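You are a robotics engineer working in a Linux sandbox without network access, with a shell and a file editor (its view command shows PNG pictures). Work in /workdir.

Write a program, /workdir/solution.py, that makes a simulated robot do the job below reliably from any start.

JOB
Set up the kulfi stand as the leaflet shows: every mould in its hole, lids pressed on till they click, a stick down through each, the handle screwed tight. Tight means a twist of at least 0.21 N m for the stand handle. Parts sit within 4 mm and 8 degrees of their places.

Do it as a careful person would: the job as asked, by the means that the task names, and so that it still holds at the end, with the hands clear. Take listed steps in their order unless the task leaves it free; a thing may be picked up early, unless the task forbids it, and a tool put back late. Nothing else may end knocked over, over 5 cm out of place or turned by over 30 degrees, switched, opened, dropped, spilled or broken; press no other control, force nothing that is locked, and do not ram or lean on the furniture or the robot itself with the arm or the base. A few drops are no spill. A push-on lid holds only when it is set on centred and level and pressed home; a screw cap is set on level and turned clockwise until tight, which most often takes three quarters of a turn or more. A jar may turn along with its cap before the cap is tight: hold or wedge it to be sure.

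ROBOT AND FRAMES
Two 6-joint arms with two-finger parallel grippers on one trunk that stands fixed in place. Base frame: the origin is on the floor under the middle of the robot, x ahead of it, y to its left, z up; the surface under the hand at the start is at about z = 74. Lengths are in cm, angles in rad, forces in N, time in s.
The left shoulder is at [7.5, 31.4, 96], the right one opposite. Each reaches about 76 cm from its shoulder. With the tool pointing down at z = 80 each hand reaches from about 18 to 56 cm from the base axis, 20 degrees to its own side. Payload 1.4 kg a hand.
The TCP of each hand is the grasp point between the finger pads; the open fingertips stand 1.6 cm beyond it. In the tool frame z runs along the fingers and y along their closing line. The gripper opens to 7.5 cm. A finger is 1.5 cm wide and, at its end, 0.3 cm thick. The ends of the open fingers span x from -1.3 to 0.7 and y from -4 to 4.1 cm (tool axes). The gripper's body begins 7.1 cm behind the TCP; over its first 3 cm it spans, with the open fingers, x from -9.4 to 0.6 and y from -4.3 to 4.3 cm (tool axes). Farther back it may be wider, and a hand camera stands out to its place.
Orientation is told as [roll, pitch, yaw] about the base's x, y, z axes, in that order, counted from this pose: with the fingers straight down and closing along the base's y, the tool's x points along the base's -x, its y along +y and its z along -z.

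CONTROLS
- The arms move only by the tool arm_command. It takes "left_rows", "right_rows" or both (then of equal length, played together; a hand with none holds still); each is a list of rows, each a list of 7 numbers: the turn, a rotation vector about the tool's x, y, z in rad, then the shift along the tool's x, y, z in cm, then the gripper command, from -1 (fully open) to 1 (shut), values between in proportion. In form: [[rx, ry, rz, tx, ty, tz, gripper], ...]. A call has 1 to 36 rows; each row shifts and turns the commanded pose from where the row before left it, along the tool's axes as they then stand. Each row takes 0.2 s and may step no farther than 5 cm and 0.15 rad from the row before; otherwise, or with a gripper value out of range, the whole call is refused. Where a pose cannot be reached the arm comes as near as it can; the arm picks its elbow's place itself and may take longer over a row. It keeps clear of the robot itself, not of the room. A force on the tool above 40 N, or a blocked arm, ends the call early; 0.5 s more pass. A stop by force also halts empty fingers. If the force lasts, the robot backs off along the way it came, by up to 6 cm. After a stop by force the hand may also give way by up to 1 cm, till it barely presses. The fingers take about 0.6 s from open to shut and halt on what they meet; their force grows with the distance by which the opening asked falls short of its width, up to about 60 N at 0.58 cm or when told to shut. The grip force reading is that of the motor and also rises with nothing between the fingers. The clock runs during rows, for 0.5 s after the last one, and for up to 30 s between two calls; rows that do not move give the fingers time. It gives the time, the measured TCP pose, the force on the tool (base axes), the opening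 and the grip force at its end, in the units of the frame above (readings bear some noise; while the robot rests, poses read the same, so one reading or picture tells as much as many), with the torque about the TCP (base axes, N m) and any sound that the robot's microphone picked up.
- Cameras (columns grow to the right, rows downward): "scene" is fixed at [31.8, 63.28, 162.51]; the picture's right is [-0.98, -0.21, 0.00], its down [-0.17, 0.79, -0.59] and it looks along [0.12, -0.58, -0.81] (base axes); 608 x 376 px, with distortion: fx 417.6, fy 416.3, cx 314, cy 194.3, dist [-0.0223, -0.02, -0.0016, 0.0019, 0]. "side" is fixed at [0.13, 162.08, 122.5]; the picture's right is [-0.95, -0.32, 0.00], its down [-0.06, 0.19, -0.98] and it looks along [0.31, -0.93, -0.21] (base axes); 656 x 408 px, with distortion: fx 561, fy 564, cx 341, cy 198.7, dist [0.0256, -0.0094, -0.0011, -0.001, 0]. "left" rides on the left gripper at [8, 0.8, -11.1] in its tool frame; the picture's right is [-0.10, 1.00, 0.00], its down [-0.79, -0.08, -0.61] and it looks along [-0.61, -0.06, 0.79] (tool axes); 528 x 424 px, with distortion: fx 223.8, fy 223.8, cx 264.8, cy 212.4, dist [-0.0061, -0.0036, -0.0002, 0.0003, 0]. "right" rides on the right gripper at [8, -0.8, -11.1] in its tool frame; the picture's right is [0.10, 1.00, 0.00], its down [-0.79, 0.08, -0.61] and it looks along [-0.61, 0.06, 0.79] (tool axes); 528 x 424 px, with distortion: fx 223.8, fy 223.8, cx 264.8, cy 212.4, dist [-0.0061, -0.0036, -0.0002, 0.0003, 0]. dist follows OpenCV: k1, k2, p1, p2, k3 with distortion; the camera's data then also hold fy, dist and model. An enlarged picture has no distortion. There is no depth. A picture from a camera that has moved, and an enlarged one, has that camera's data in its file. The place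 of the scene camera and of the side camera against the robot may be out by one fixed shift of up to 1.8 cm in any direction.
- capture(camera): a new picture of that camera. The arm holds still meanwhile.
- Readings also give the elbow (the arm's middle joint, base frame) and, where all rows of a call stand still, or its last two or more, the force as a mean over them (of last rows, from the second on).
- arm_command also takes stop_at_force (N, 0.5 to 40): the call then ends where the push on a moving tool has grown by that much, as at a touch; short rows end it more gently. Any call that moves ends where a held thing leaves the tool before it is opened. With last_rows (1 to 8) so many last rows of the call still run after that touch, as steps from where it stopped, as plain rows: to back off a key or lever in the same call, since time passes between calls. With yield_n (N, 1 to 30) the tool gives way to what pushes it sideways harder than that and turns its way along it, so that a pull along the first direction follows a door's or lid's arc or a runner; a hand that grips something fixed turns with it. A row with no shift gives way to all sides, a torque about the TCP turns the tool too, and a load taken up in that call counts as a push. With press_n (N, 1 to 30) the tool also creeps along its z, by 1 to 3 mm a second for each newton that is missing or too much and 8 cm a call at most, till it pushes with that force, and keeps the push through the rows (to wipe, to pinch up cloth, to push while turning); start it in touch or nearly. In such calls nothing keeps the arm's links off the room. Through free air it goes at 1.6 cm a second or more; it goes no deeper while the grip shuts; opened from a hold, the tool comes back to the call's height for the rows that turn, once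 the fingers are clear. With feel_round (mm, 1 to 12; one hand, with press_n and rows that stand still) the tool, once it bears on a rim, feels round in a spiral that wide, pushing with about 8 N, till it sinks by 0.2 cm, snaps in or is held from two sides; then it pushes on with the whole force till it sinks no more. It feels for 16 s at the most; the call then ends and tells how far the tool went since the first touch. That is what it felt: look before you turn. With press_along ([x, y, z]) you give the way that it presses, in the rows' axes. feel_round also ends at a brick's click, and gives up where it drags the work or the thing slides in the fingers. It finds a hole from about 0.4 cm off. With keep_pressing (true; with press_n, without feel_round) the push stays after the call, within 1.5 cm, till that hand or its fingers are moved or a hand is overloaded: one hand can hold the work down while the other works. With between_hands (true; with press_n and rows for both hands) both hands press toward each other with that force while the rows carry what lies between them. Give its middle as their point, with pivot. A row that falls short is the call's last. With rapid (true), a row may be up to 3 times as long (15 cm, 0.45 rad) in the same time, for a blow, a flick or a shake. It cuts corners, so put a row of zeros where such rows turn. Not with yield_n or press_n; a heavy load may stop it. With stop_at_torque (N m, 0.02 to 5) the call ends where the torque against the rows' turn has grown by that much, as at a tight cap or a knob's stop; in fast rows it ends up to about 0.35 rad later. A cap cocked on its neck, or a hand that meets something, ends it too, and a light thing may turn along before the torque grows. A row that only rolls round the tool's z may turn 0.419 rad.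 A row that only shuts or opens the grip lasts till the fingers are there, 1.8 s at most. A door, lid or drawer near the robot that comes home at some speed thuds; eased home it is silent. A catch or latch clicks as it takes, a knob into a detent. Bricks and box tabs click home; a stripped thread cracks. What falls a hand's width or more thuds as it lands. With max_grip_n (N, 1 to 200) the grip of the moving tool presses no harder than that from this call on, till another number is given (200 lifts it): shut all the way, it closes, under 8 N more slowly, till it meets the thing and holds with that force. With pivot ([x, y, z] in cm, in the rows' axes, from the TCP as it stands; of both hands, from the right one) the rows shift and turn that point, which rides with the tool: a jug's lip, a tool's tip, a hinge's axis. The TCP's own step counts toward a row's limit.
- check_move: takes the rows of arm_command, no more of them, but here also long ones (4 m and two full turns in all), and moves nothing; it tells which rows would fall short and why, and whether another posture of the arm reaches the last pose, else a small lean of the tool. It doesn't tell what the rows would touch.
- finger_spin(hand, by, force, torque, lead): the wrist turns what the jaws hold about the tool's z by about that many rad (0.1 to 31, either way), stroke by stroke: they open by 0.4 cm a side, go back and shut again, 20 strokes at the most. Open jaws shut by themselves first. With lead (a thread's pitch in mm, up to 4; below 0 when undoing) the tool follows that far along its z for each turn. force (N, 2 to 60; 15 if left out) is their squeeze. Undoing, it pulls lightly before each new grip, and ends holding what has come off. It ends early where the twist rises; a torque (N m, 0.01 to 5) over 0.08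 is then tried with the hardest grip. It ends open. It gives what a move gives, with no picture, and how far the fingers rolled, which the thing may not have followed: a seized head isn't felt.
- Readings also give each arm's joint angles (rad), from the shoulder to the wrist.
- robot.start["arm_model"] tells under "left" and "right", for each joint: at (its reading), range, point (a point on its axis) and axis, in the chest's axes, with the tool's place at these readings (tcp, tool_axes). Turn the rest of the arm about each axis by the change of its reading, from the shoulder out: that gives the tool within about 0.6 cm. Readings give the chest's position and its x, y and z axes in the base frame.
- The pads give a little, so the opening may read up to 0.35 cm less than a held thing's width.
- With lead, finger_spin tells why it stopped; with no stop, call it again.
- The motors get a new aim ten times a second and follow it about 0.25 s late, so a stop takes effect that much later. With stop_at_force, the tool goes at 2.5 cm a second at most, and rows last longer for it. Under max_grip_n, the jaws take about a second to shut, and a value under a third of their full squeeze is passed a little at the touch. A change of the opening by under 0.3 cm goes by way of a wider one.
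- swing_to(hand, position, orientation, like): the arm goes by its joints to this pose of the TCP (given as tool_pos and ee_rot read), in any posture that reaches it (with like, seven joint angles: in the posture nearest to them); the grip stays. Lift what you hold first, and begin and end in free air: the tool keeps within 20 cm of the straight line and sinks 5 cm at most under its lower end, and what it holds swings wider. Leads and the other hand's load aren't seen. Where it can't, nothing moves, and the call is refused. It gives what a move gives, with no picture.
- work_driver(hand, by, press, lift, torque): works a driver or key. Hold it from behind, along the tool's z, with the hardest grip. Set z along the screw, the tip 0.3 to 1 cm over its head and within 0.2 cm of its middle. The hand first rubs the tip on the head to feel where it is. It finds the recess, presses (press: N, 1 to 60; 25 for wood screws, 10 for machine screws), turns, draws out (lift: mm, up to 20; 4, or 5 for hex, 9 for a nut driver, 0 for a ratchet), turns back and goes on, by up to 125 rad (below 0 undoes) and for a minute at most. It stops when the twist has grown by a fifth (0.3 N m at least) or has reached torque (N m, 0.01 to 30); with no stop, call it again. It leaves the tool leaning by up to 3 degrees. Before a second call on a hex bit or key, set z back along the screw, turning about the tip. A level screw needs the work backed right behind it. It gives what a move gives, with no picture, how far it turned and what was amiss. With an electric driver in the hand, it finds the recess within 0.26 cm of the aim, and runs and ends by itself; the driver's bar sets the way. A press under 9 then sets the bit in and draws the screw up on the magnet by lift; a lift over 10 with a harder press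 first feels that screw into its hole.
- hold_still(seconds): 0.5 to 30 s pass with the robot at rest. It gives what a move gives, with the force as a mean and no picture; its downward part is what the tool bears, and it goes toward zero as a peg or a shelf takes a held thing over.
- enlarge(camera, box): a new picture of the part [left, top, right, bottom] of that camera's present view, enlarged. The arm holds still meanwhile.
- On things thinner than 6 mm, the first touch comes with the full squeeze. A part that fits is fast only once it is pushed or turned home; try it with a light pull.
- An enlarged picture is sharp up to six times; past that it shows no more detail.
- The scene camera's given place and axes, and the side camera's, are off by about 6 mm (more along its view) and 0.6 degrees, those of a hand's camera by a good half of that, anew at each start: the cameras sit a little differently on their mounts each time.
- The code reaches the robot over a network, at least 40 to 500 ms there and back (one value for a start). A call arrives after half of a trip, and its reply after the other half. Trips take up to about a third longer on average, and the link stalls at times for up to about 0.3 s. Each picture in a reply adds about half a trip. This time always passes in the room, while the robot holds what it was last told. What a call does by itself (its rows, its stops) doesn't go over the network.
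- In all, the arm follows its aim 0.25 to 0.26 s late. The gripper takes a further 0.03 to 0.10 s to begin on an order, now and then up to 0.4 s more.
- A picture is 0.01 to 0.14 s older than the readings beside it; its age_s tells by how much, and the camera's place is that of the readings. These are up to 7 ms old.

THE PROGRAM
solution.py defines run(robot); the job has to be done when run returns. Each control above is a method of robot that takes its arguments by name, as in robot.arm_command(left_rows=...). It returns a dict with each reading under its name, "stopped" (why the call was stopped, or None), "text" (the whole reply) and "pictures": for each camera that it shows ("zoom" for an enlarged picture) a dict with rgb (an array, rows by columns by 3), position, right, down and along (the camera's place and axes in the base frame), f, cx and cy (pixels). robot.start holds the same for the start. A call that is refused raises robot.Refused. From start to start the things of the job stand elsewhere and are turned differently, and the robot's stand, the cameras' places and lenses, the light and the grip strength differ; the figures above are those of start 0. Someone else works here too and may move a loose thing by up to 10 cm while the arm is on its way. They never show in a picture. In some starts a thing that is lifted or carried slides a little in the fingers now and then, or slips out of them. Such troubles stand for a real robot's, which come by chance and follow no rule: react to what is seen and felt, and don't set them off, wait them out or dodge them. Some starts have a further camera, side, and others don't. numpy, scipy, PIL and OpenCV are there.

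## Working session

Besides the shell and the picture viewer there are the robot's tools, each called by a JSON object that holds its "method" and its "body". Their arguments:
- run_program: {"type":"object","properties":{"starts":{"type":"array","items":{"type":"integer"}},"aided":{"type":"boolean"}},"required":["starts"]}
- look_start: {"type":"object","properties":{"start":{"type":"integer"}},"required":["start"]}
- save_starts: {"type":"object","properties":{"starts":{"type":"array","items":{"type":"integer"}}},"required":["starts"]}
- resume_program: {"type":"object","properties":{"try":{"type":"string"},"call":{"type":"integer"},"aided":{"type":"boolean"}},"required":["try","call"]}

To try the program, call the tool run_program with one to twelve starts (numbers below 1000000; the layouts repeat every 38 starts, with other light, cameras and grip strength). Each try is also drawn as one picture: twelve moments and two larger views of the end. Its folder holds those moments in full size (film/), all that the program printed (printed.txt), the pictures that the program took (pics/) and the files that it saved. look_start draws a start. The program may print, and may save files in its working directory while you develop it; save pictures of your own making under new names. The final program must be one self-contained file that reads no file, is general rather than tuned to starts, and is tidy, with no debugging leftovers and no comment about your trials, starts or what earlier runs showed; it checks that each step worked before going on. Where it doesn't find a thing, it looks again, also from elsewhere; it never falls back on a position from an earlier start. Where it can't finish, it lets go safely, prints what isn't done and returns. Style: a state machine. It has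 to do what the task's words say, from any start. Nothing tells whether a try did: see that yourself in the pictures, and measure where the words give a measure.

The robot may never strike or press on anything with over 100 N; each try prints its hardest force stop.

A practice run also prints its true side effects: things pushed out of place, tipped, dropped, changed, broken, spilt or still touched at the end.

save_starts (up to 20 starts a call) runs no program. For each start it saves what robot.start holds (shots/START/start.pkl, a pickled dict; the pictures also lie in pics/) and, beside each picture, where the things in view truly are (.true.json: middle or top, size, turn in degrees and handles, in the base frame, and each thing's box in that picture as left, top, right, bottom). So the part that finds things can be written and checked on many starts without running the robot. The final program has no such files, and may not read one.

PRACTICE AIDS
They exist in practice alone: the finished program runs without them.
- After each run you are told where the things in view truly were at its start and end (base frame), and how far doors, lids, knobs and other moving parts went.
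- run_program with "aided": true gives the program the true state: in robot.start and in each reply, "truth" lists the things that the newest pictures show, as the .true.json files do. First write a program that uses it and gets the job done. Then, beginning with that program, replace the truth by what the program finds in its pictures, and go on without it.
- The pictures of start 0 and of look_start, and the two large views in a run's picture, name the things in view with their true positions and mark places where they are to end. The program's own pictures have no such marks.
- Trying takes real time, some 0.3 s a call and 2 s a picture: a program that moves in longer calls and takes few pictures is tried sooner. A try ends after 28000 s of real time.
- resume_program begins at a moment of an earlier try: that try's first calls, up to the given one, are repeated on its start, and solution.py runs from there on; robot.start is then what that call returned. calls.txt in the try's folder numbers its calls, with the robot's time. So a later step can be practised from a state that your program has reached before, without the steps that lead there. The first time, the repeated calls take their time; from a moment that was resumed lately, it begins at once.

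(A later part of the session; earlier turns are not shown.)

{"method": "run_program", "body": {"starts": [33,34,35,36,37,38,39,40,41,42,43,44], "aided": true}}

```text
start 33: the program ran to its end; ended at 547 s after 305 calls; force stops 0; side effects: none; picture: runs/026_start33/film.png
truly, at the start (base frame, cm): kulfi stand middle [51.4, 7.3, 78.1], turned -93.0 degrees; holder plate middle [51.3, -24.9, 76.0], turned -76.0 degrees; kulfi mould middle [34.4, 40.3, 79.6], turned -88.0 degrees; kulfi mould middle [34.7, 32.2, 79.6], turned -88.0 degrees; kulfi mould middle [35.0, 24.0, 79.6], turned -88.0 degrees; kulfi mould middle [42.9, 40.6, 79.6], turned -88.0 degrees; kulfi mould middle [43.2, 32.4, 79.6], turned -88.0 degrees; kulfi mould middle [43.5, 24.3, 79.6], turned -88.0 degrees; bamboo stick middle [52.1, 42.9, 81.7], turned -88.0 degrees; bamboo stick middle [52.6, 38.8, 81.7], turned -88.0 degrees; bamboo stick middle [52.6, 34.8, 81.7], turned -88.0 degrees; bamboo stick middle [52.8, 30.8, 81.7], turned -88.0 degrees; bamboo stick middle [52.7, 26.7, 81.7], turned -88.0 degrees; bamboo stick middle [52.8, 22.9, 81.7], turned -88.0 degrees; mould lid middle [33.8, -7.3, 76.2], turned -90.0 degrees; mould lid middle [33.8, -15.1, 76.2], turned -90.0 degrees
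truly, at the end (base frame, cm): kulfi stand middle [37.3, 7.4, 78.1], turned -94.0 degrees; holder plate middle [37.3, 7.4, 80.0], turned -31.0 degrees; kulfi mould middle [34.4, 40.3, 79.6], turned -88.0 degrees; kulfi mould middle [37.2, 1.5, 78.7], turned -175.0 degrees; kulfi mould middle [37.3, 13.3, 78.7], turned -104.0 degrees; kulfi mould middle [42.9, 40.6, 79.6], turned -88.0 degrees; kulfi mould middle [43.2, 32.4, 79.6], turned -88.0 degrees; kulfi mould middle [43.5, 24.3, 79.6], turned -88.0 degrees; bamboo stick middle [52.1, 42.9, 81.7], turned -88.0 degrees; bamboo stick middle [52.6, 38.8, 81.7], turned -88.0 degrees; bamboo stick middle [52.6, 34.8, 81.7], turned -88.0 degrees; bamboo stick middle [37.4, 13.3, 81.1], turned -118.0 degrees; bamboo stick middle [37.1, 1.4, 81.1], turned -126.0 degrees; bamboo stick middle [35.6, -1.6, 75.2], turned 124.0 degrees; mould lid middle [33.8, -7.3, 76.2], turned -90.0 degrees; mould lid middle [33.8, -15.1, 76.2], turned -90.0 degrees
aim: the mould slipped out of the left hand
pick_fallen: the mould is not where it should be
aim: the lid slipped out of the right hand
pick: the lid is not where it should be
pick: the lid is not where it should be
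aim: the stick slipped out of the left hand

start 34: the program ran to its end; ended at 605 s after 325 calls; force stops 0; side effects: none; picture: runs/026_start34/film.png
truly, at the start (base frame, cm): kulfi stand middle [51.6, 6.9, 78.1], turned -86.0 degrees; holder plate middle [50.4, -26.3, 76.0], turned -74.0 degrees; kulfi mould middle [34.9, 39.4, 79.6], turned -87.0 degrees; kulfi mould middle [35.3, 31.2, 79.6], turned -87.0 degrees; kulfi mould middle [35.8, 23.0, 79.6], turned -87.0 degrees; kulfi mould middle [43.4, 39.8, 79.6], turned -87.0 degrees; kulfi mould middle [43.8, 31.6, 79.6], turned -87.0 degrees; kulfi mould middle [44.2, 23.4, 79.6], turned -87.0 degrees; bamboo stick middle [52.6, 42.2, 81.7], turned -87.0 degrees; bamboo stick middle [53.2, 38.1, 81.7], turned -87.0 degrees; bamboo stick middle [53.2, 34.1, 81.7], turned -87.0 degrees; bamboo stick middle [53.4, 30.1, 81.7], turned -87.0 degrees; bamboo stick middle [53.4, 26.0, 81.7], turned -87.0 degrees; bamboo stick middle [53.6, 22.3, 81.7], turned -87.0 degrees; mould lid middle [32.4, -9.1, 76.2], turned -88.0 degrees; mould lid middle [32.6, -16.9, 76.2], turned -88.0 degrees
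truly, at the end (base frame, cm): kulfi stand middle [37.0, 5.9, 78.1], turned -86.0 degrees; holder plate middle [37.0, 5.9, 80.0], turned -28.0 degrees; kulfi mould middle [34.9, 39.4, 79.6], turned -87.0 degrees; kulfi mould middle [37.1, -0.1, 78.7], turned -175.0 degrees; kulfi mould middle [36.8, 11.8, 78.7], turned -105.0 degrees; kulfi mould middle [43.4, 39.8, 79.6], turned -87.0 degrees; kulfi mould middle [43.8, 31.6, 79.6], turned -87.0 degrees; kulfi mould middle [44.2, 23.4, 79.6], turned -87.0 degrees; bamboo stick middle [52.6, 42.2, 81.7], turned -87.0 degrees; bamboo stick middle [53.2, 38.0, 81.7], turned -87.0 degrees; bamboo stick middle [53.2, 34.1, 81.7], turned -87.0 degrees; bamboo stick middle [53.4, 30.1, 81.7], turned -87.0 degrees; bamboo stick middle [37.1, -0.1, 81.1], turned -126.0 degrees; bamboo stick middle [36.8, 11.8, 81.1], turned 73.0 degrees; mould lid middle [32.4, -9.1, 76.2], turned -88.0 degrees; mould lid middle [32.6, -16.9, 76.2], turned -88.0 degrees
aim: the mould slipped out of the left hand
aim: the lid slipped out of the right hand
aim: the stick slipped out of the left hand
aim: the handle slipped out of the right hand
choose: no hand gets at a handle
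choose: no hand gets at a handle
choose: no hand gets at a handle
choose: no hand gets at a handle
not done: the handle is not tight; still to be placed: 0 plate, 4 mould, 4 lid, 4 stick, 1 handle

start 35: the program ran to its end; ended at 634 s after 179 calls; force stops 0; side effects: none; picture: runs/026_start35/film.png
truly, at the start (base frame, cm): kulfi stand middle [48.8, 8.0, 78.1], turned -97.0 degrees; holder plate middle [56.5, -26.5, 76.0], turned -75.0 degrees; kulfi mould middle [38.7, 40.5, 79.6], turned -90.0 degrees; kulfi mould middle [38.7, 32.3, 79.6], turned -90.0 degrees; kulfi mould middle [38.7, 24.1, 79.6], turned -90.0 degrees; kulfi mould middle [47.2, 40.5, 79.6], turned -90.0 degrees; kulfi mould middle [47.2, 32.3, 79.6], turned -90.0 degrees; kulfi mould middle [47.2, 24.1, 79.6], turned -90.0 degrees; bamboo stick middle [56.6, 42.3, 81.7], turned -90.0 degrees; bamboo stick middle [56.8, 38.2, 81.7], turned -90.0 degrees; bamboo stick middle [56.7, 34.2, 81.7], turned -90.0 degrees; bamboo stick middle [56.7, 30.2, 81.7], turned -90.0 degrees; bamboo stick middle [56.5, 26.2, 81.7], turned -90.0 degrees; bamboo stick middle [56.5, 22.4, 81.7], turned -90.0 degrees; mould lid middle [38.8, -9.0, 76.2], turned -89.0 degrees; mould lid middle [38.9, -16.8, 76.2], turned -89.0 degrees
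truly, at the end (base frame, cm): kulfi stand middle [39.9, 6.6, 78.1], turned -99.0 degrees; holder plate middle [46.1, -1.9, 76.9], turned -42.0 degrees; kulfi mould middle [38.7, 40.5, 79.6], turned -90.0 degrees; kulfi mould middle [38.7, 32.3, 79.6], turned -90.0 degrees; kulfi mould middle [38.7, 24.1, 79.6], turned -90.0 degrees; kulfi mould middle [47.2, 40.5, 79.6], turned -90.0 degrees; kulfi mould middle [47.2, 32.3, 79.6], turned -90.0 degrees; kulfi mould middle [47.2, 24.1, 79.6], turned -90.0 degrees; bamboo stick middle [56.6, 42.3, 81.7], turned -90.0 degrees; bamboo stick middle [56.8, 38.2, 81.7], turned -90.0 degrees; bamboo stick middle [56.7, 34.2, 81.7], turned -90.0 degrees; bamboo stick middle [56.7, 30.2, 81.7], turned -90.0 degrees; bamboo stick middle [56.5, 26.2, 81.7], turned -90.0 degrees; bamboo stick middle [56.5, 22.4, 81.7], turned -90.0 degrees; mould lid middle [38.8, -9.0, 76.2], turned -89.0 degrees; mould lid middle [38.9, -16.8, 76.2], turned -89.0 degrees
aim: the plate slipped out of the right hand
search: a plate is nowhere to be seen
pick: the plate is not where it should be
search: a plate is nowhere to be seen
search: a plate is nowhere to be seen
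not done: the handle is not tight; still to be placed: 1 plate, 6 mould, 6 lid, 6 stick, 1 handle

start 36: the program ran to its end; ended at 727 s after 324 calls; force stops 0; side effects: none; picture: runs/026_start36/film.png
truly, at the start (base frame, cm): kulfi stand middle [46.9, 7.6, 78.1], turned -91.0 degrees; holder plate middle [54.5, -25.8, 76.0], turned -70.0 degrees; kulfi mould middle [36.0, 41.2, 79.6], turned -91.0 degrees; kulfi mould middle [35.8, 33.0, 79.6], turned -91.0 degrees; kulfi mould middle [35.6, 24.8, 79.6], turned -91.0 degrees; kulfi mould middle [44.5, 41.0, 79.6], turned -91.0 degrees; kulfi mould middle [44.3, 32.8, 79.6], turned -91.0 degrees; kulfi mould middle [44.1, 24.6, 79.6], turned -91.0 degrees; bamboo stick middle [53.9, 42.7, 81.7], turned -91.0 degrees; bamboo stick middle [54.0, 38.6, 81.7], turned -91.0 degrees; bamboo stick middle [53.9, 34.6, 81.7], turned -91.0 degrees; bamboo stick middle [53.8, 30.6, 81.7], turned -91.0 degrees; bamboo stick middle [53.5, 26.6, 81.7], turned -91.0 degrees; bamboo stick middle [53.4, 22.7, 81.7], turned -91.0 degrees; mould lid middle [35.2, -10.1, 76.2], turned -84.0 degrees; mould lid middle [36.0, -17.8, 76.2], turned -84.0 degrees
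truly, at the end (base frame, cm): kulfi stand middle [38.4, 6.0, 78.1], turned -91.0 degrees; holder plate middle [38.4, 6.0, 80.0], turned -26.0 degrees; kulfi mould middle [36.0, 41.2, 79.6], turned -91.0 degrees; kulfi mould middle [38.1, 11.9, 78.7], turned -128.0 degrees; kulfi mould middle [38.8, 0.1, 78.7], turned -127.0 degrees; kulfi mould middle [44.5, 41.0, 79.6], turned -91.0 degrees; kulfi mould middle [44.3, 32.8, 79.6], turned -91.0 degrees; kulfi mould middle [44.1, 24.6, 79.6], turned -91.0 degrees; bamboo stick middle [53.9, 42.7, 81.7], turned -91.0 degrees; bamboo stick middle [54.0, 38.6, 81.7], turned -91.0 degrees; bamboo stick middle [53.9, 34.6, 81.7], turned -91.0 degrees; bamboo stick middle [53.8, 30.6, 81.7], turned -91.0 degrees; bamboo stick middle [38.1, 11.9, 81.1], turned -117.0 degrees; bamboo stick middle [38.8, 0.2, 81.1], turned 13.0 degrees; mould lid middle [35.2, -10.1, 76.2], turned -84.0 degrees; mould lid middle [36.0, -17.8, 76.2], turned -84.0 degrees
aim: the mould slipped out of the left hand
aim: the lid slipped out of the right hand
pick: the lid is not where it should be
aim: the stick slipped out of the left hand
aim: the handle slipped out of the right hand
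choose: no hand gets at a handle
choose: no hand gets at a handle
choose: no hand gets at a handle
choose: no hand gets at a handle
not done: the handle is not tight; still to be placed: 0 plate, 4 mould, 4 lid, 4 stick, 1 handle

start 37: the program ran to its end; ended at 697 s after 374 calls; force stops 0; side effects: none; picture: runs/026_start37/film.png
truly, at the start (base frame, cm): kulfi stand middle [47.6, 6.7, 78.1], turned -89.0 degrees; holder plate middle [53.6, -26.4, 76.0], turned -78.0 degrees; kulfi mould middle [37.2, 39.6, 79.6], turned -90.0 degrees; kulfi mould middle [37.2, 31.4, 79.6], turned -90.0 degrees; kulfi mould middle [37.3, 23.2, 79.6], turned -90.0 degrees; kulfi mould middle [45.7, 39.7, 79.6], turned -90.0 degrees; kulfi mould middle [45.7, 31.5, 79.6], turned -90.0 degrees; kulfi mould middle [45.8, 23.3, 79.6], turned -90.0 degrees; bamboo stick middle [55.0, 41.7, 81.7], turned -90.0 degrees; bamboo stick middle [55.4, 37.5, 81.7], turned -90.0 degrees; bamboo stick middle [55.2, 33.5, 81.7], turned -90.0 degrees; bamboo stick middle [55.2, 29.5, 81.7], turned -90.0 degrees; bamboo stick middle [55.1, 25.4, 81.7], turned -90.0 degrees; bamboo stick middle [55.1, 21.7, 81.7], turned -90.0 degrees; mould lid middle [36.8, -8.0, 76.2], turned -92.0 degrees; mould lid middle [36.5, -15.8, 76.2], turned -92.0 degrees
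truly, at the end (base frame, cm): kulfi stand middle [39.2, 6.7, 78.1], turned -89.0 degrees; holder plate middle [39.2, 6.7, 80.0], turned -34.0 degrees; kulfi mould middle [37.2, 39.6, 79.6], turned -90.0 degrees; kulfi mould middle [38.7, 0.7, 78.7], turned -164.0 degrees; kulfi mould middle [39.6, 12.6, 78.7], turned -102.0 degrees; kulfi mould middle [45.7, 39.7, 79.6], turned -90.0 degrees; kulfi mould middle [45.8, 31.5, 79.6], turned -90.0 degrees; kulfi mould middle [45.8, 23.3, 79.6], turned -90.0 degrees; bamboo stick middle [55.0, 41.7, 81.7], turned -90.0 degrees; bamboo stick middle [55.2, 37.5, 81.7], turned -90.0 degrees; bamboo stick middle [55.3, 33.5, 81.7], turned -90.0 degrees; bamboo stick middle [55.3, 29.5, 81.7], turned -90.0 degrees; bamboo stick middle [39.6, 12.7, 81.1], turned -109.0 degrees; bamboo stick middle [38.7, 0.7, 81.1], turned 83.0 degrees; mould lid middle [36.8, -8.0, 76.2], turned -92.0 degrees; mould lid middle [36.5, -15.8, 76.2], turned -92.0 degrees
aim: the mould slipped out of the left hand
aim: the lid slipped out of the right hand
aim: the stick slipped out of the left hand
aim: the handle slipped out of the right hand

start 38: the program ran to its end; ended at 535 s after 280 calls; force stops 0; side effects: none; picture: runs/026_start38/film.png
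truly, at the start (base frame, cm): kulfi stand middle [52.1, 5.3, 78.1], turned -90.0 degrees; holder plate middle [54.7, -27.7, 76.0], turned -78.0 degrees; kulfi mould middle [36.2, 39.6, 79.6], turned -89.0 degrees; kulfi mould middle [36.5, 31.5, 79.6], turned -89.0 degrees; kulfi mould middle [36.7, 23.3, 79.6], turned -89.0 degrees; kulfi mould middle [44.7, 39.9, 79.6], turned -89.0 degrees; kulfi mould middle [45.0, 31.7, 79.6], turned -89.0 degrees; kulfi mould middle [45.2, 23.5, 79.6], turned -89.0 degrees; bamboo stick middle [54.0, 42.1, 81.7], turned -89.0 degrees; bamboo stick middle [54.5, 37.9, 81.7], turned -89.0 degrees; bamboo stick middle [54.4, 33.9, 81.7], turned -89.0 degrees; bamboo stick middle [54.5, 29.9, 81.7], turned -89.0 degrees; bamboo stick middle [54.4, 25.9, 81.7], turned -89.0 degrees; bamboo stick middle [54.5, 22.1, 81.7], turned -89.0 degrees; mould lid middle [37.7, -9.5, 76.2], turned -92.0 degrees; mould lid middle [37.5, -17.3, 76.2], turned -92.0 degrees
truly, at the end (base frame, cm): kulfi stand middle [39.8, 5.9, 78.1], turned -90.0 degrees; holder plate middle [39.8, 5.9, 80.0], turned -31.0 degrees; kulfi mould middle [36.2, 39.6, 79.6], turned -89.0 degrees; kulfi mould middle [39.8, 0.0, 78.7], turned -135.0 degrees; kulfi mould middle [39.8, 11.9, 78.7], turned -105.0 degrees; kulfi mould middle [44.7, 39.9, 79.6], turned -89.0 degrees; kulfi mould middle [45.0, 31.7, 79.6], turned -89.0 degrees; kulfi mould middle [45.2, 23.5, 79.6], turned -89.0 degrees; bamboo stick middle [54.0, 42.1, 81.7], turned -89.0 degrees; bamboo stick middle [54.5, 37.9, 81.7], turned -89.0 degrees; bamboo stick middle [54.4, 33.9, 81.7], turned -89.0 degrees; bamboo stick middle [54.5, 29.9, 81.7], turned -89.0 degrees; bamboo stick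 middle [54.4, 25.9, 81.7], turned -89.0 degrees; bamboo stick middle [37.6, 30.4, 75.5], turned 166.0 degrees; mould lid middle [37.7, -9.5, 76.2], turned -92.0 degrees; mould lid middle [37.5, -17.3, 76.2], turned -92.0 degrees
aim: the plate slipped out of the right hand
aim: the lid slipped out of the right hand
aim: the stick slipped out of the left hand
not done: the handle is not tight; still to be placed: 0 plate, 4 mould, 4 lid, 6 stick, 1 handle

start 39: the program ran to its end; ended at 659 s after 349 calls; force stops 0; side effects: none; picture: runs/026_start39/film.png
truly, at the start (base frame, cm): kulfi stand middle [50.6, 6.5, 78.1], turned -93.0 degrees; holder plate middle [51.3, -28.1, 76.0], turned -82.0 degrees; kulfi mould middle [33.4, 39.2, 79.6], turned -88.0 degrees; kulfi mould middle [33.7, 31.0, 79.6], turned -88.0 degrees; kulfi mould middle [34.0, 22.8, 79.6], turned -88.0 degrees; kulfi mould middle [41.9, 39.5, 79.6], turned -88.0 degrees; kulfi mould middle [42.2, 31.3, 79.6], turned -88.0 degrees; kulfi mould middle [42.5, 23.1, 79.6], turned -88.0 degrees; bamboo stick middle [51.1, 41.8, 81.7], turned -88.0 degrees; bamboo stick middle [51.7, 37.7, 81.7], turned -88.0 degrees; bamboo stick middle [51.6, 33.7, 81.7], turned -88.0 degrees; bamboo stick middle [51.8, 29.7, 81.7], turned -88.0 degrees; bamboo stick middle [52.0, 25.7, 81.7], turned -88.0 degrees; bamboo stick middle [51.9, 21.8, 81.7], turned -88.0 degrees; mould lid middle [35.8, -8.6, 76.2], turned -96.0 degrees; mould lid middle [34.9, -16.4, 76.2], turned -96.0 degrees
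truly, at the end (base frame, cm): kulfi stand middle [37.5, 5.9, 78.1], turned -96.0 degrees; holder plate middle [37.5, 6.0, 80.0], turned -36.0 degrees; kulfi mould middle [38.1, 11.9, 78.7], turned -135.0 degrees; kulfi mould middle [34.1, 30.1, 79.6], turned -89.0 degrees; kulfi mould middle [36.9, 0.0, 78.7], turned -119.0 degrees; kulfi mould middle [41.9, 39.5, 79.6], turned -88.0 degrees; kulfi mould middle [42.2, 31.3, 79.6], turned -88.0 degrees; kulfi mould middle [42.5, 23.1, 79.6], turned -88.0 degrees; bamboo stick middle [51.1, 41.8, 81.7], turned -88.0 degrees; bamboo stick middle [51.7, 37.7, 81.7], turned -88.0 degrees; bamboo stick middle [51.6, 33.7, 81.7], turned -88.0 degrees; bamboo stick middle [51.8, 29.7, 81.7], turned -88.0 degrees; bamboo stick middle [38.2, 11.9, 81.1], turned -111.0 degrees; bamboo stick middle [36.9, 0.0, 81.1], turned -47.0 degrees; mould lid middle [35.8, -8.6, 76.2], turned -96.0 degrees; mould lid middle [34.9, -16.4, 76.2], turned -96.0 degrees
aim: the mould slipped out of the left hand
aim: the lid slipped out of the right hand
aim: the stick slipped out of the left hand
aim: the handle slipped out of the right hand
choose: no hand gets at a handle
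pick_fallen: the fingers did not close on the handle as they should

start 40: the program ran to its end; ended at 367 s after 181 calls; force stops 0; side effects: none; picture: runs/026_start40/film.png
truly, at the start (base frame, cm): kulfi stand middle [49.0, 6.8, 78.1], turned -93.0 degrees; holder plate middle [53.8, -26.7, 76.0], turned -73.0 degrees; kulfi mould middle [35.4, 39.1, 79.6], turned -86.0 degrees; kulfi mould middle [36.0, 31.0, 79.6], turned -86.0 degrees; kulfi mould middle [36.7, 22.8, 79.6], turned -86.0 degrees; kulfi mould middle [43.9, 39.8, 79.6], turned -86.0 degrees; kulfi mould middle [44.5, 31.6, 79.6], turned -86.0 degrees; kulfi mould middle [45.2, 23.5, 79.6], turned -86.0 degrees; bamboo stick middle [53.0, 42.5, 81.7], turned -86.0 degrees; bamboo stick middle [53.5, 38.4, 81.7], turned -86.0 degrees; bamboo stick middle [53.8, 34.4, 81.7], turned -86.0 degrees; bamboo stick middle [54.2, 30.4, 81.7], turned -86.0 degrees; bamboo stick middle [54.3, 26.3, 81.7], turned -86.0 degrees; bamboo stick middle [54.6, 22.5, 81.7], turned -86.0 degrees; mould lid middle [35.3, -10.0, 76.2], turned -87.0 degrees; mould lid middle [35.7, -17.8, 76.2], turned -87.0 degrees
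truly, at the end (base frame, cm): kulfi stand middle [39.1, 1.6, 78.7], turned -120.0 degrees; holder plate middle [39.0, 1.7, 80.6], turned -9.0 degrees; kulfi mould middle [37.0, 7.4, 79.1], turned -112.0 degrees; kulfi mould middle [40.9, -3.9, 79.9], turned -144.0 degrees; kulfi mould middle [36.6, 22.9, 79.6], turned -86.0 degrees; kulfi mould middle [43.9, 39.9, 79.6], turned -86.0 degrees; kulfi mould middle [44.5, 31.7, 79.6], turned -86.0 degrees; kulfi mould middle [45.1, 23.5, 79.6], turned -86.0 degrees; bamboo stick middle [53.2, 42.4, 81.7], turned -86.0 degrees; bamboo stick middle [53.5, 38.4, 81.7], turned -86.0 degrees; bamboo stick middle [53.8, 34.4, 81.7], turned -86.0 degrees; bamboo stick middle [54.1, 30.4, 81.7], turned -86.0 degrees; bamboo stick middle [54.4, 26.4, 81.7], turned -86.0 degrees; bamboo stick middle [54.5, 22.6, 81.7], turned -86.0 degrees; mould lid middle [35.3, -10.0, 76.2], turned -87.0 degrees; mould lid middle [35.7, -17.8, 76.2], turned -87.0 degrees
aim: the lid slipped out of the right hand
pick: the fingers did not get down to the lid
aim: the stand is not where it was
aim: the stand is not where it was
aim: the stand is not where it was
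not done: the handle is not tight; still to be placed: 0 plate, 4 mould, 6 lid, 6 stick, 1 handle

start 41: the program ran to its end; ended at 794 s after 378 calls; force stops 0; side effects: none; picture: runs/026_start41/film.png
truly, at the start (base frame, cm): kulfi stand middle [49.7, 7.1, 78.1], turned -97.0 degrees; holder plate middle [51.3, -26.3, 76.0], turned -73.0 degrees; kulfi mould middle [35.3, 40.3, 79.6], turned -88.0 degrees; kulfi mould middle [35.5, 32.1, 79.6], turned -88.0 degrees; kulfi mould middle [35.8, 23.9, 79.6], turned -88.0 degrees; kulfi mould middle [43.8, 40.5, 79.6], turned -88.0 degrees; kulfi mould middle [44.0, 32.3, 79.6], turned -88.0 degrees; kulfi mould middle [44.3, 24.1, 79.6], turned -88.0 degrees; bamboo stick middle [53.0, 42.8, 81.7], turned -88.0 degrees; bamboo stick middle [53.4, 38.6, 81.7], turned -88.0 degrees; bamboo stick middle [53.5, 34.6, 81.7], turned -88.0 degrees; bamboo stick middle [53.6, 30.6, 81.7], turned -88.0 degrees; bamboo stick middle [53.5, 26.6, 81.7], turned -88.0 degrees; bamboo stick middle [53.6, 22.8, 81.7], turned -88.0 degrees; mould lid middle [32.8, -9.6, 76.2], turned -87.0 degrees; mould lid middle [33.3, -17.4, 76.2], turned -87.0 degrees
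truly, at the end (base frame, cm): kulfi stand middle [36.9, 6.0, 78.1], turned -98.0 degrees; holder plate middle [36.9, 6.0, 80.0], turned -23.0 degrees; kulfi mould middle [35.3, 40.3, 79.6], turned -88.0 degrees; kulfi mould middle [37.6, 0.0, 78.7], turned -177.0 degrees; kulfi mould middle [36.2, 11.8, 78.7], turned -107.0 degrees; kulfi mould middle [43.8, 40.5, 79.6], turned -88.0 degrees; kulfi mould middle [44.0, 32.3, 79.6], turned -88.0 degrees; kulfi mould middle [44.3, 24.1, 79.6], turned -88.0 degrees; bamboo stick middle [53.0, 42.8, 81.7], turned -88.0 degrees; bamboo stick middle [53.4, 38.6, 81.7], turned -88.0 degrees; bamboo stick middle [53.5, 34.6, 81.7], turned -88.0 degrees; bamboo stick middle [53.6, 30.6, 81.7], turned -88.0 degrees; bamboo stick middle [36.1, 11.9, 81.1], turned -114.0 degrees; bamboo stick middle [37.6, 0.0, 81.1], turned 9.0 degrees; mould lid middle [32.8, -9.6, 76.2], turned -87.0 degrees; mould lid middle [33.3, -17.4, 76.2], turned -87.0 degrees
aim: the mould slipped out of the left hand
aim: the lid slipped out of the right hand
aim: the stick slipped out of the left hand
aim: the handle slipped out of the right hand
choose: no hand gets at a handle
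choose: no hand gets at a handle
choose: no hand gets at a handle
choose: no hand gets at a handle
not done: the handle is not tight; still to be placed: 0 plate, 4 mould, 4 lid, 4 stick, 1 handle

start 42: the program ran to its end; ended at 918 s after 463 calls; force stops 0; side effects: none; picture: runs/026_start42/film.png
truly, at the start (base frame, cm): kulfi stand middle [50.6, 8.1, 78.1], turned -93.0 degrees; holder plate middle [54.3, -26.9, 76.0], turned -73.0 degrees; kulfi mould middle [33.5, 40.9, 79.6], turned -91.0 degrees; kulfi mould middle [33.4, 32.8, 79.6], turned -91.0 degrees; kulfi mould middle [33.3, 24.6, 79.6], turned -91.0 degrees; kulfi mould middle [42.0, 40.8, 79.6], turned -91.0 degrees; kulfi mould middle [41.9, 32.6, 79.6], turned -91.0 degrees; kulfi mould middle [41.8, 24.4, 79.6], turned -91.0 degrees; bamboo stick middle [51.4, 42.6, 81.7], turned -91.0 degrees; bamboo stick middle [51.7, 38.5, 81.7], turned -91.0 degrees; bamboo stick middle [51.4, 34.5, 81.7], turned -91.0 degrees; bamboo stick middle [51.5, 30.5, 81.7], turned -91.0 degrees; bamboo stick middle [51.3, 26.5, 81.7], turned -91.0 degrees; bamboo stick middle [51.1, 22.6, 81.7], turned -91.0 degrees; mould lid middle [36.0, -10.0, 76.2], turned -87.0 degrees; mould lid middle [36.4, -17.8, 76.2], turned -87.0 degrees
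truly, at the end (base frame, cm): kulfi stand middle [36.6, 6.1, 78.1], turned -94.0 degrees; holder plate middle [36.6, 6.2, 80.0], turned -25.0 degrees; kulfi mould middle [36.2, 12.1, 78.7], turned -141.0 degrees; kulfi mould middle [38.1, 23.0, 79.7], turned -106.0 degrees; kulfi mould middle [37.1, 0.1, 78.7], turned -126.0 degrees; kulfi mould middle [42.0, 40.8, 79.6], turned -91.0 degrees; kulfi mould middle [41.9, 32.6, 79.6], turned -91.0 degrees; kulfi mould middle [41.9, 24.3, 79.6], turned -83.0 degrees; bamboo stick middle [51.4, 42.6, 81.7], turned -91.0 degrees; bamboo stick middle [51.7, 38.5, 81.7], turned -91.0 degrees; bamboo stick middle [51.4, 34.5, 81.7], turned -91.0 degrees; bamboo stick middle [51.6, 30.5, 81.7], turned -91.0 degrees; bamboo stick middle [51.3, 26.5, 81.7], turned -91.0 degrees; bamboo stick middle [34.1, 30.9, 75.5], turned -13.0 degrees; mould lid middle [36.0, -10.0, 76.2], turned -87.0 degrees; mould lid middle [37.1, 0.1, 83.1], turned -65.0 degrees
aim: the mould slipped out of the left hand
aim: the lid slipped out of the right hand
search: a lid is nowhere to be seen
search: a lid is nowhere to be seen
search: a lid is nowhere to be seen
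search: a lid is nowhere to be seen
gave up on lid
aim: the stick slipped out of the left hand
not done: the handle is not tight; still to be placed: 0 plate, 4 mould, 4 lid, 6 stick, 1 handle

start 43: the program ran to its end; ended at 1029 s after 430 calls; force stops 0; side effects: none; picture: runs/026_start43/film.png
truly, at the start (base frame, cm): kulfi stand middle [47.2, 7.3, 78.1], turned -84.0 degrees; holder plate middle [51.8, -27.6, 76.0], turned -78.0 degrees; kulfi mould middle [34.9, 40.7, 79.6], turned -92.0 degrees; kulfi mould middle [34.6, 32.5, 79.6], turned -92.0 degrees; kulfi mould middle [34.2, 24.3, 79.6], turned -92.0 degrees; kulfi mould middle [43.4, 40.3, 79.6], turned -92.0 degrees; kulfi mould middle [43.1, 32.1, 79.6], turned -92.0 degrees; kulfi mould middle [42.7, 23.9, 79.6], turned -92.0 degrees; bamboo stick middle [52.8, 41.9, 81.7], turned -92.0 degrees; bamboo stick middle [52.9, 37.7, 81.7], turned -92.0 degrees; bamboo stick middle [52.7, 33.7, 81.7], turned -92.0 degrees; bamboo stick middle [52.5, 29.7, 81.7], turned -92.0 degrees; bamboo stick middle [52.1, 25.7, 81.7], turned -92.0 degrees; bamboo stick middle [52.0, 21.9, 81.7], turned -92.0 degrees; mould lid middle [35.0, -9.2, 76.2], turned -92.0 degrees; mould lid middle [34.7, -17.0, 76.2], turned -92.0 degrees
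truly, at the end (base frame, cm): kulfi stand middle [37.1, 6.7, 78.1], turned -83.0 degrees; holder plate middle [37.0, 6.7, 80.0], turned -31.0 degrees; kulfi mould middle [34.9, 40.7, 79.6], turned -92.0 degrees; kulfi mould middle [37.1, 12.8, 78.7], turned -127.0 degrees; kulfi mould middle [37.0, 0.7, 78.7], turned -125.0 degrees; kulfi mould middle [43.4, 40.3, 79.6], turned -92.0 degrees; kulfi mould middle [43.1, 32.1, 79.6], turned -92.0 degrees; kulfi mould middle [42.7, 23.9, 79.6], turned -92.0 degrees; bamboo stick middle [52.8, 41.9, 81.7], turned -92.0 degrees; bamboo stick middle [52.8, 37.7, 81.7], turned -92.0 degrees; bamboo stick middle [52.7, 33.7, 81.7], turned -92.0 degrees; bamboo stick middle [52.5, 29.7, 81.7], turned -92.0 degrees; bamboo stick middle [37.2, 12.8, 81.1], turned -115.0 degrees; bamboo stick middle [37.0, 0.7, 81.1], turned -125.0 degrees; mould lid middle [35.0, -9.2, 76.2], turned -92.0 degrees; mould lid middle [37.0, 0.7, 83.1], turned -72.0 degrees
aim: the mould slipped out of the left hand
aim: the lid slipped out of the right hand
search: a lid is nowhere to be seen
search: a lid is nowhere to be seen
search: a lid is nowhere to be seen
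search: a lid is nowhere to be seen
gave up on lid
aim: the handle slipped out of the right hand
choose: no hand gets at a handle
choose: no hand gets at a handle
choose: no hand gets at a handle
choose: no hand gets at a handle
not done: the handle is not tight; still to be placed: 0 plate, 4 mould, 4 lid, 4 stick, 1 handle

start 44: the program ran to its end; ended at 670 s after 310 calls; force stops 0; side effects: none; picture: runs/026_start44/film.png
truly, at the start (base frame, cm): kulfi stand middle [48.8, 8.4, 78.1], turned -88.0 degrees; holder plate middle [55.0, -26.9, 76.0], turned -80.0 degrees; kulfi mould middle [34.4, 40.8, 79.6], turned -91.0 degrees; kulfi mould middle [34.2, 32.6, 79.6], turned -91.0 degrees; kulfi mould middle [34.0, 24.4, 79.6], turned -91.0 degrees; kulfi mould middle [42.9, 40.6, 79.6], turned -91.0 degrees; kulfi mould middle [42.7, 32.4, 79.6], turned -91.0 degrees; kulfi mould middle [42.5, 24.2, 79.6], turned -91.0 degrees; bamboo stick middle [52.2, 42.3, 81.7], turned -91.0 degrees; bamboo stick middle [52.5, 38.2, 81.7], turned -91.0 degrees; bamboo stick middle [52.2, 34.2, 81.7], turned -91.0 degrees; bamboo stick middle [52.3, 30.3, 81.7], turned -91.0 degrees; bamboo stick middle [51.9, 26.2, 81.7], turned -91.0 degrees; bamboo stick middle [51.8, 22.4, 81.7], turned -91.0 degrees; mould lid middle [38.7, -8.1, 76.2], turned -94.0 degrees; mould lid middle [38.2, -15.9, 76.2], turned -94.0 degrees
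truly, at the end (base frame, cm): kulfi stand middle [38.4, 7.2, 78.1], turned -87.0 degrees; holder plate middle [38.4, 7.2, 80.0], turned -32.0 degrees; kulfi mould middle [38.6, 13.1, 78.7], turned -144.0 degrees; kulfi mould middle [44.9, 15.6, 76.2], turned -143.0 degrees; kulfi mould middle [38.1, 1.2, 78.7], turned -123.0 degrees; kulfi mould middle [42.9, 40.6, 79.6], turned -91.0 degrees; kulfi mould middle [42.7, 32.4, 79.6], turned -91.0 degrees; kulfi mould middle [42.5, 24.2, 79.6], turned -91.0 degrees; bamboo stick middle [52.2, 42.3, 81.7], turned -91.0 degrees; bamboo stick middle [52.5, 38.3, 81.7], turned -91.0 degrees; bamboo stick middle [52.2, 34.2, 81.7], turned -91.0 degrees; bamboo stick middle [38.5, 13.1, 81.1], turned -121.0 degrees; bamboo stick middle [38.2, 1.2, 81.1], turned -129.0 degrees; bamboo stick middle [42.7, 3.8, 79.7], turned -22.0 degrees; mould lid middle [38.7, -8.1, 76.2], turned -94.0 degrees; mould lid middle [38.2, -15.9, 76.2], turned -94.0 degrees
aim: the mould slipped out of the left hand
pick: the lid is not where it should be
aim: the lid slipped out of the right hand
aim: the stick slipped out of the left hand
aim: the handle slipped out of the right hand
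choose: no hand gets at a handle
choose: no hand gets at a handle
choose: no hand gets at a handle
choose: no hand gets at a handle
not done: the handle is not tight; still to be placed: 0 plate, 4 mould, 4 lid, 4 stick, 1 handle
```

```bash
cd /workdir; for s in 33 34 35 36 37 38; do echo "=== $s"; grep -E "DEV|TROUBLE|found|choose fallen|berth|seated|Traceback|Error" runs/026_start$s/log.txt | cut -c1-150; done
```

```text
=== 33
  59  123.7 seated plate [ 0.01 -0.04  0.02] miss 0.04 tilt 0.1 support 0.82
  69  149.0 DEV DROP mould 3 20
  69  149.0 TROUBLE aim the mould slipped out of the left hand
  75  157.8 found mould [31.03 27.94 76.67] [ 0.08 -0.99  0.06] 
  75  157.8 choose fallen mould [31.03 27.94 76.67] [ 0.08 -0.99  0.06] left [36. 90.  0.]
  78  173.2 TROUBLE pick_fallen the mould is not where it should be
  85  184.9 found mould [36.35 29.64 75.13] [0.02 0.02 1.  ] 
 107  226.4 seated mould [-0.14 -0.13  0.02] miss 0.15 tilt 0.8 support 0.68
 129  256.5 seated mould [-0.08  0.02  0.03] miss 0.03 tilt 0.9 support 0.80
 137  277.9 DEV DROP lid 10 21
 137  277.9 TROUBLE aim the lid slipped out of the right hand
 143  287.0 found lid [46.82 -7.7  75.4 ] [-0.01 -0.02  1.  ] 
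 145  295.0 TROUBLE pick the lid is not where it should be
 151  301.1 found lid [46.06 -7.89 76.16] [-0.07 -0.03  1.  ] 
 173  332.3 seated lid [-0.06 -0.07  0.05] miss 0.08 tilt 1.4 support 0.73
 175  337.7 TROUBLE pick the lid is not where it should be
 181  347.2 found lid [ 39.04 -25.43  75.18] [ 0.02 -0.    1.  ] 
 205  377.4 seated lid [0.03 0.08 0.05] miss 0.09 tilt 1.2 support 0.77
 216  404.2 DEV DROP stick 10 14
 216  404.2 TROUBLE aim the stick slipped out of the left hand
 226  428.2 found stick [30.32 -5.15 75.73] [ 0.82  0.55 -0.13] 
 255  477.6 seated stick [-0.12 -0.22  0.02] miss 0.11 tilt 2.1 support 0.92
 278  509.5 seated stick [0.07 0.   0.01] miss 0.06 tilt 0.1 support 0.92
 305  546.9 seated handle [0.02 0.03 0.06] miss 0.03 tilt 0.1 support 0.68
=== 34
  61  121.6 seated plate [-0.02 -0.    0.04] miss 0.02 tilt 0.1 support 0.83
  70  145.7 DEV DROP mould 4 22
  70  145.7 TROUBLE aim the mould slipped out of the left hand
  76  154.4 found mould [36.52 28.96 75.11] [0.02 0.   1.  ] 
  98  196.2 seated mould [-0.11 -0.17  0.01] miss 0.13 tilt 0.9 support 0.70
 123  227.0 seated mould [-0.06 -0.1   0.03] miss 0.09 tilt 0.7 support 0.79
 131  247.7 DEV DROP lid 6 21
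 131  247.7 TROUBLE aim the lid slipped out of the right hand
 137  256.8 found lid [ 42.55 -19.6   75.34] [ 0.01 -0.03  1.  ] 
 165  295.1 seated lid [-0.04 -0.08  0.03] miss 0.08 tilt 1.2 support 0.74
 187  321.8 seated lid [ 0.02 -0.01  0.04] miss 0.01 tilt 1.1 support 0.75
 196  345.1 DEV DROP stick 5 14
 196  345.1 TROUBLE aim the stick slipped out of the left hand
 203  359.8 found stick [48.   -1.38 74.54] [ 0.5   0.87 -0.03] 
 203  359.8 choose fallen stick [54.49  9.88 74.19] [-0.5  -0.87  0.03] right [  0.  55. 180.]
 215  386.0 berth [ 35.23 -21.62  75.48] [-0.19 -0.98  0.  ]
 225  399.0 choose fallen stick [ 35.25 -21.57  75.48] [-0.19 -0.98  0.  ] right [ 0. 55.  0.]
 254  444.0 seated stick [-0.04 -0.07  0.02] miss 0.07 tilt 0.4 support 0.89
 282  484.2 seated stick [ 0.11 -0.22  0.01] miss 0.11 tilt 2.1 support 0.91
 291  507.8 DEV DROP handle 5 13
 291  507.8 TROUBLE aim the handle slipped out of the right hand
 297  516.6 found handle [47.49 -4.47 74.77] [1.   0.01 0.03] 
 297  516.6 TROUBLE choose no hand gets at a handle
 306  543.7 found handle [43.15 -9.84 75.12] [-0.32  0.95  0.03] 
 306  543.7 TROUBLE choose no hand gets at a handle
 312  560.7 found handle [39.85 -2.3  76.29] [ 0.3  -0.95  0.05] 
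 312  560.7 TROUBLE choose no hand gets at a handle
 318  579.1 found handle [48.06 -4.6  74.73] [1.   0.03 0.03] 
 318  579.1 TROUBLE choose no hand gets at a handle
=== 35
  39  119.9 DEV DROP plate 12 18
  39  119.9 TROUBLE aim the plate slipped out of the right hand
  78  266.2 TROUBLE search a plate is nowhere to be seen
  91  311.0 found plate [45.92 -1.61 74.65] [-0.03  0.08  1.  ] 
  93  320.4 TROUBLE pick the plate is not where it should be
 132  467.8 TROUBLE search a plate is nowhere to be seen
 172  613.5 TROUBLE search a plate is nowhere to be seen
=== 36
  53  132.8 seated plate [ 0.07 -0.03  0.06] miss 0.08 tilt 0.1 support 0.82
  61  160.1 DEV DROP mould 3 15
  61  160.1 TROUBLE aim the mould slipped out of the left hand
  67  170.4 found mould [37.28 21.37 75.16] [ 0.02 -0.    1.  ] 
  88  216.4 seated mould [-0.1  -0.15  0.01] miss 0.14 tilt 0.9 support 0.70
 113  259.2 seated mould [ 0.   -0.04  0.03] miss 0.07 tilt 0.8 support 0.80
 121  284.4 DEV DROP lid 1 19
 121  284.4 TROUBLE aim the lid slipped out of the right hand
 127  294.7 found lid [ 36.02 -25.28  75.18] [ 0.01 -0.01  1.  ] 
 129  302.8 TROUBLE pick the lid is not where it should be
 135  313.9 found lid [ 44.07 -25.79  75.31] [ 0.01 -0.01  1.  ] 
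 161  356.0 seated lid [-0.09 -0.06  0.02] miss 0.11 tilt 1.3 support 0.73
 186  393.7 seated lid [0.   0.01 0.05] miss 0.03 tilt 1.2 support 0.76
 195  420.2 DEV DROP stick 2 14
 195  420.2 TROUBLE aim the stick slipped out of the left hand
 201  430.0 found stick [51.57  5.02 74.32] [-0.1   0.99  0.03] 
 201  430.0 choose fallen stick [51.57  5.02 74.32] [-0.1   0.99  0.03] left [ 0. 90.  0.]
 210  458.2 berth [35.57 36.81 75.48] [-0.24 -0.97  0.  ]
 221  480.1 choose fallen stick [35.52 36.8  75.48] [-0.24 -0.97  0.  ] left [ 0. 70.  0.]
 254  531.0 seated stick [-0.17  0.27  0.02] miss 0.09 tilt 2.4 support 0.83
 277  565.8 seated stick [ 0.13 -0.07  0.02] miss 0.06 tilt 0.5 support 0.90
 287  594.3 DEV DROP handle 9 16
 287  594.3 TROUBLE aim the handle slipped out of the right hand
 299  634.2 found handle [50.21 -4.38 74.63] [0.98 0.21 0.04] 
 299  634.2 TROUBLE choose no hand gets at a handle
 305  655.2 found handle [42.26 -4.3  74.98] [0.5  0.87 0.05] 
 305  655.2 TROUBLE choose no hand gets at a handle
 311  677.4 found handle [49.98 -4.07 74.33] [0.98 0.19 0.08] 
 311  677.4 TROUBLE choose no hand gets at a handle
 317  699.5 found handle [42.36 -6.44 75.  ] [0.5  0.87 0.06] 
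 317  699.5 TROUBLE choose no hand gets at a handle
=== 37
  52  121.4 seated plate [ 0.07 -0.03 -0.01] miss 0.09 tilt 0.2 support 0.83
  61  149.6 DEV DROP mould 10 21
  61  149.6 TROUBLE aim the mould slipped out of the left hand
  67  158.6 found mould [42.07 18.88 75.17] [ 0.02 -0.01  1.  ] 
  90  202.4 seated mould [-0.04 -0.24  0.01] miss 0.15 tilt 1.0 support 0.65
 112  235.4 seated mould [-0.18 -0.05  0.03] miss 0.11 tilt 1.1 support 0.81
 121  259.9 DEV DROP lid 15 20
 121  259.9 TROUBLE aim the lid slipped out of the right hand
 128  271.6 found lid [43.72  6.36 79.51] [ 0.01 -0.02  1.  ] 
 161  312.9 seated lid [-0.08  0.08  0.03] miss 0.10 tilt 0.8 support 0.73
 190  357.3 seated lid [-0.04 -0.07  0.04] miss 0.07 tilt 1.0 support 0.75
 199  382.0 DEV DROP stick 4 13
 199  382.0 TROUBLE aim the stick slipped out of the left hand
 205  391.0 found stick [50.15  2.49 74.54] [ 0.47  0.88 -0.02] 
 205  391.0 choose fallen stick [50.15  2.49 74.54] [ 0.47  0.88 -0.02] left [  0.  90. 180.]
 211  413.8 berth [38.28 24.25 75.48] [-0.27  0.96  0.  ]
 221  428.2 choose fallen stick [38.4  24.28 75.48] [-0.27  0.96  0.  ] left [  0.  90. 180.]
 227  438.9 berth [38.28 24.25 75.48] [-0.27  0.96  0.  ]
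 237  450.8 choose fallen stick [34.77 36.65 75.48] [ 0.27 -0.96 -0.  ] left [ 0. 90.  0.]
 244  463.0 berth [35.78 16.75 75.48] [-0.27  0.96  0.  ]
 254  479.6 choose fallen stick [35.91 16.83 75.48] [-0.27  0.96  0.  ] left [ 0. 55.  0.]
 287  523.8 seated stick [0.09 0.03 0.02] miss 0.08 tilt 0.2 support 0.90
 310  553.9 seated stick [-0.05  0.14  0.  ] miss 0.09 tilt 0.7 support 0.90
 320  578.9 DEV DROP handle 3 16
 320  578.9 TROUBLE aim the handle slipped out of the right hand
 326  588.4 found handle [57.33 -6.19 76.84] [-0.98 -0.19 -0.  ] 
 326  588.4 choose fallen handle [57.33 -6.19 76.84] [-0.98 -0.19 -0.  ] right [  0.  62. 180.]
 335  613.4 berth [ 51.5 -18.   75.2] [0. 0. 1.]
 374  696.2 seated handle [0.02 0.03 0.04] miss 0.03 tilt 0.2 support 0.68
=== 38
  44  112.8 DEV DROP plate 3 18
  44  112.8 TROUBLE aim the plate slipped out of the right hand
  50  122.3 found plate [ 52.42 -24.59  75.32] [ 0. -0.  1.] 
  76  164.1 seated plate [0.03 0.01 0.04] miss 0.03 tilt 0.1 support 0.80
  99  205.8 seated mould [ 0.03 -0.09  0.01] miss 0.11 tilt 0.9 support 0.68
 120  237.1 seated mould [-0.19 -0.11  0.02] miss 0.13 tilt 1.0 support 0.80
 129  261.6 DEV DROP lid 6 22
 129  261.6 TROUBLE aim the lid slipped out of the right hand
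 135  271.2 found lid [ 45.17 -21.52  75.21] [ 0.01 -0.01  1.  ] 
 157  305.7 seated lid [-0.03  0.06  0.05] miss 0.09 tilt 1.2 support 0.73
 182  336.8 seated lid [-0.01  0.01  0.05] miss 0.03 tilt 1.2 support 0.68
 190  362.9 DEV DROP stick 10 15
 190  362.9 TROUBLE aim the stick slipped out of the left hand
 197  378.3 found stick [45.97 -2.48 74.64] [ 0.52  0.85 -0.03] 
 197  378.3 choose fallen stick [45.97 -2.48 74.64] [ 0.52  0.85 -0.03] left [  0.  62. 180.]
 204  408.6 berth [38.08 36.8  75.48] [-0.24 -0.97  0.  ]
 215  427.9 choose fallen stick [38.17 36.84 75.48] [-0.24 -0.97  0.  ] left [  0.  62. 180.]
 222  438.9 berth [38.08 36.8  75.48] [-0.24 -0.97  0.  ]
 232  450.9 choose fallen stick [37.94 36.82 75.48] [-0.24 -0.97  0.  ] left [  0.  62. 180.]
 239  462.4 berth [38.08 36.8  75.48] [-0.24 -0.97  0.  ]
 249  478.1 choose fallen stick [38.07 36.79 75.48] [-0.24 -0.97  0.  ] left [  0.  62. 180.]
 255  489.1 berth [38.08 36.8  75.48] [-0.24 -0.97  0.  ]
 264  500.7 choose fallen stick [38.08 36.78 75.48] [-0.24 -0.97  0.  ] left [  0.  62. 180.]
```

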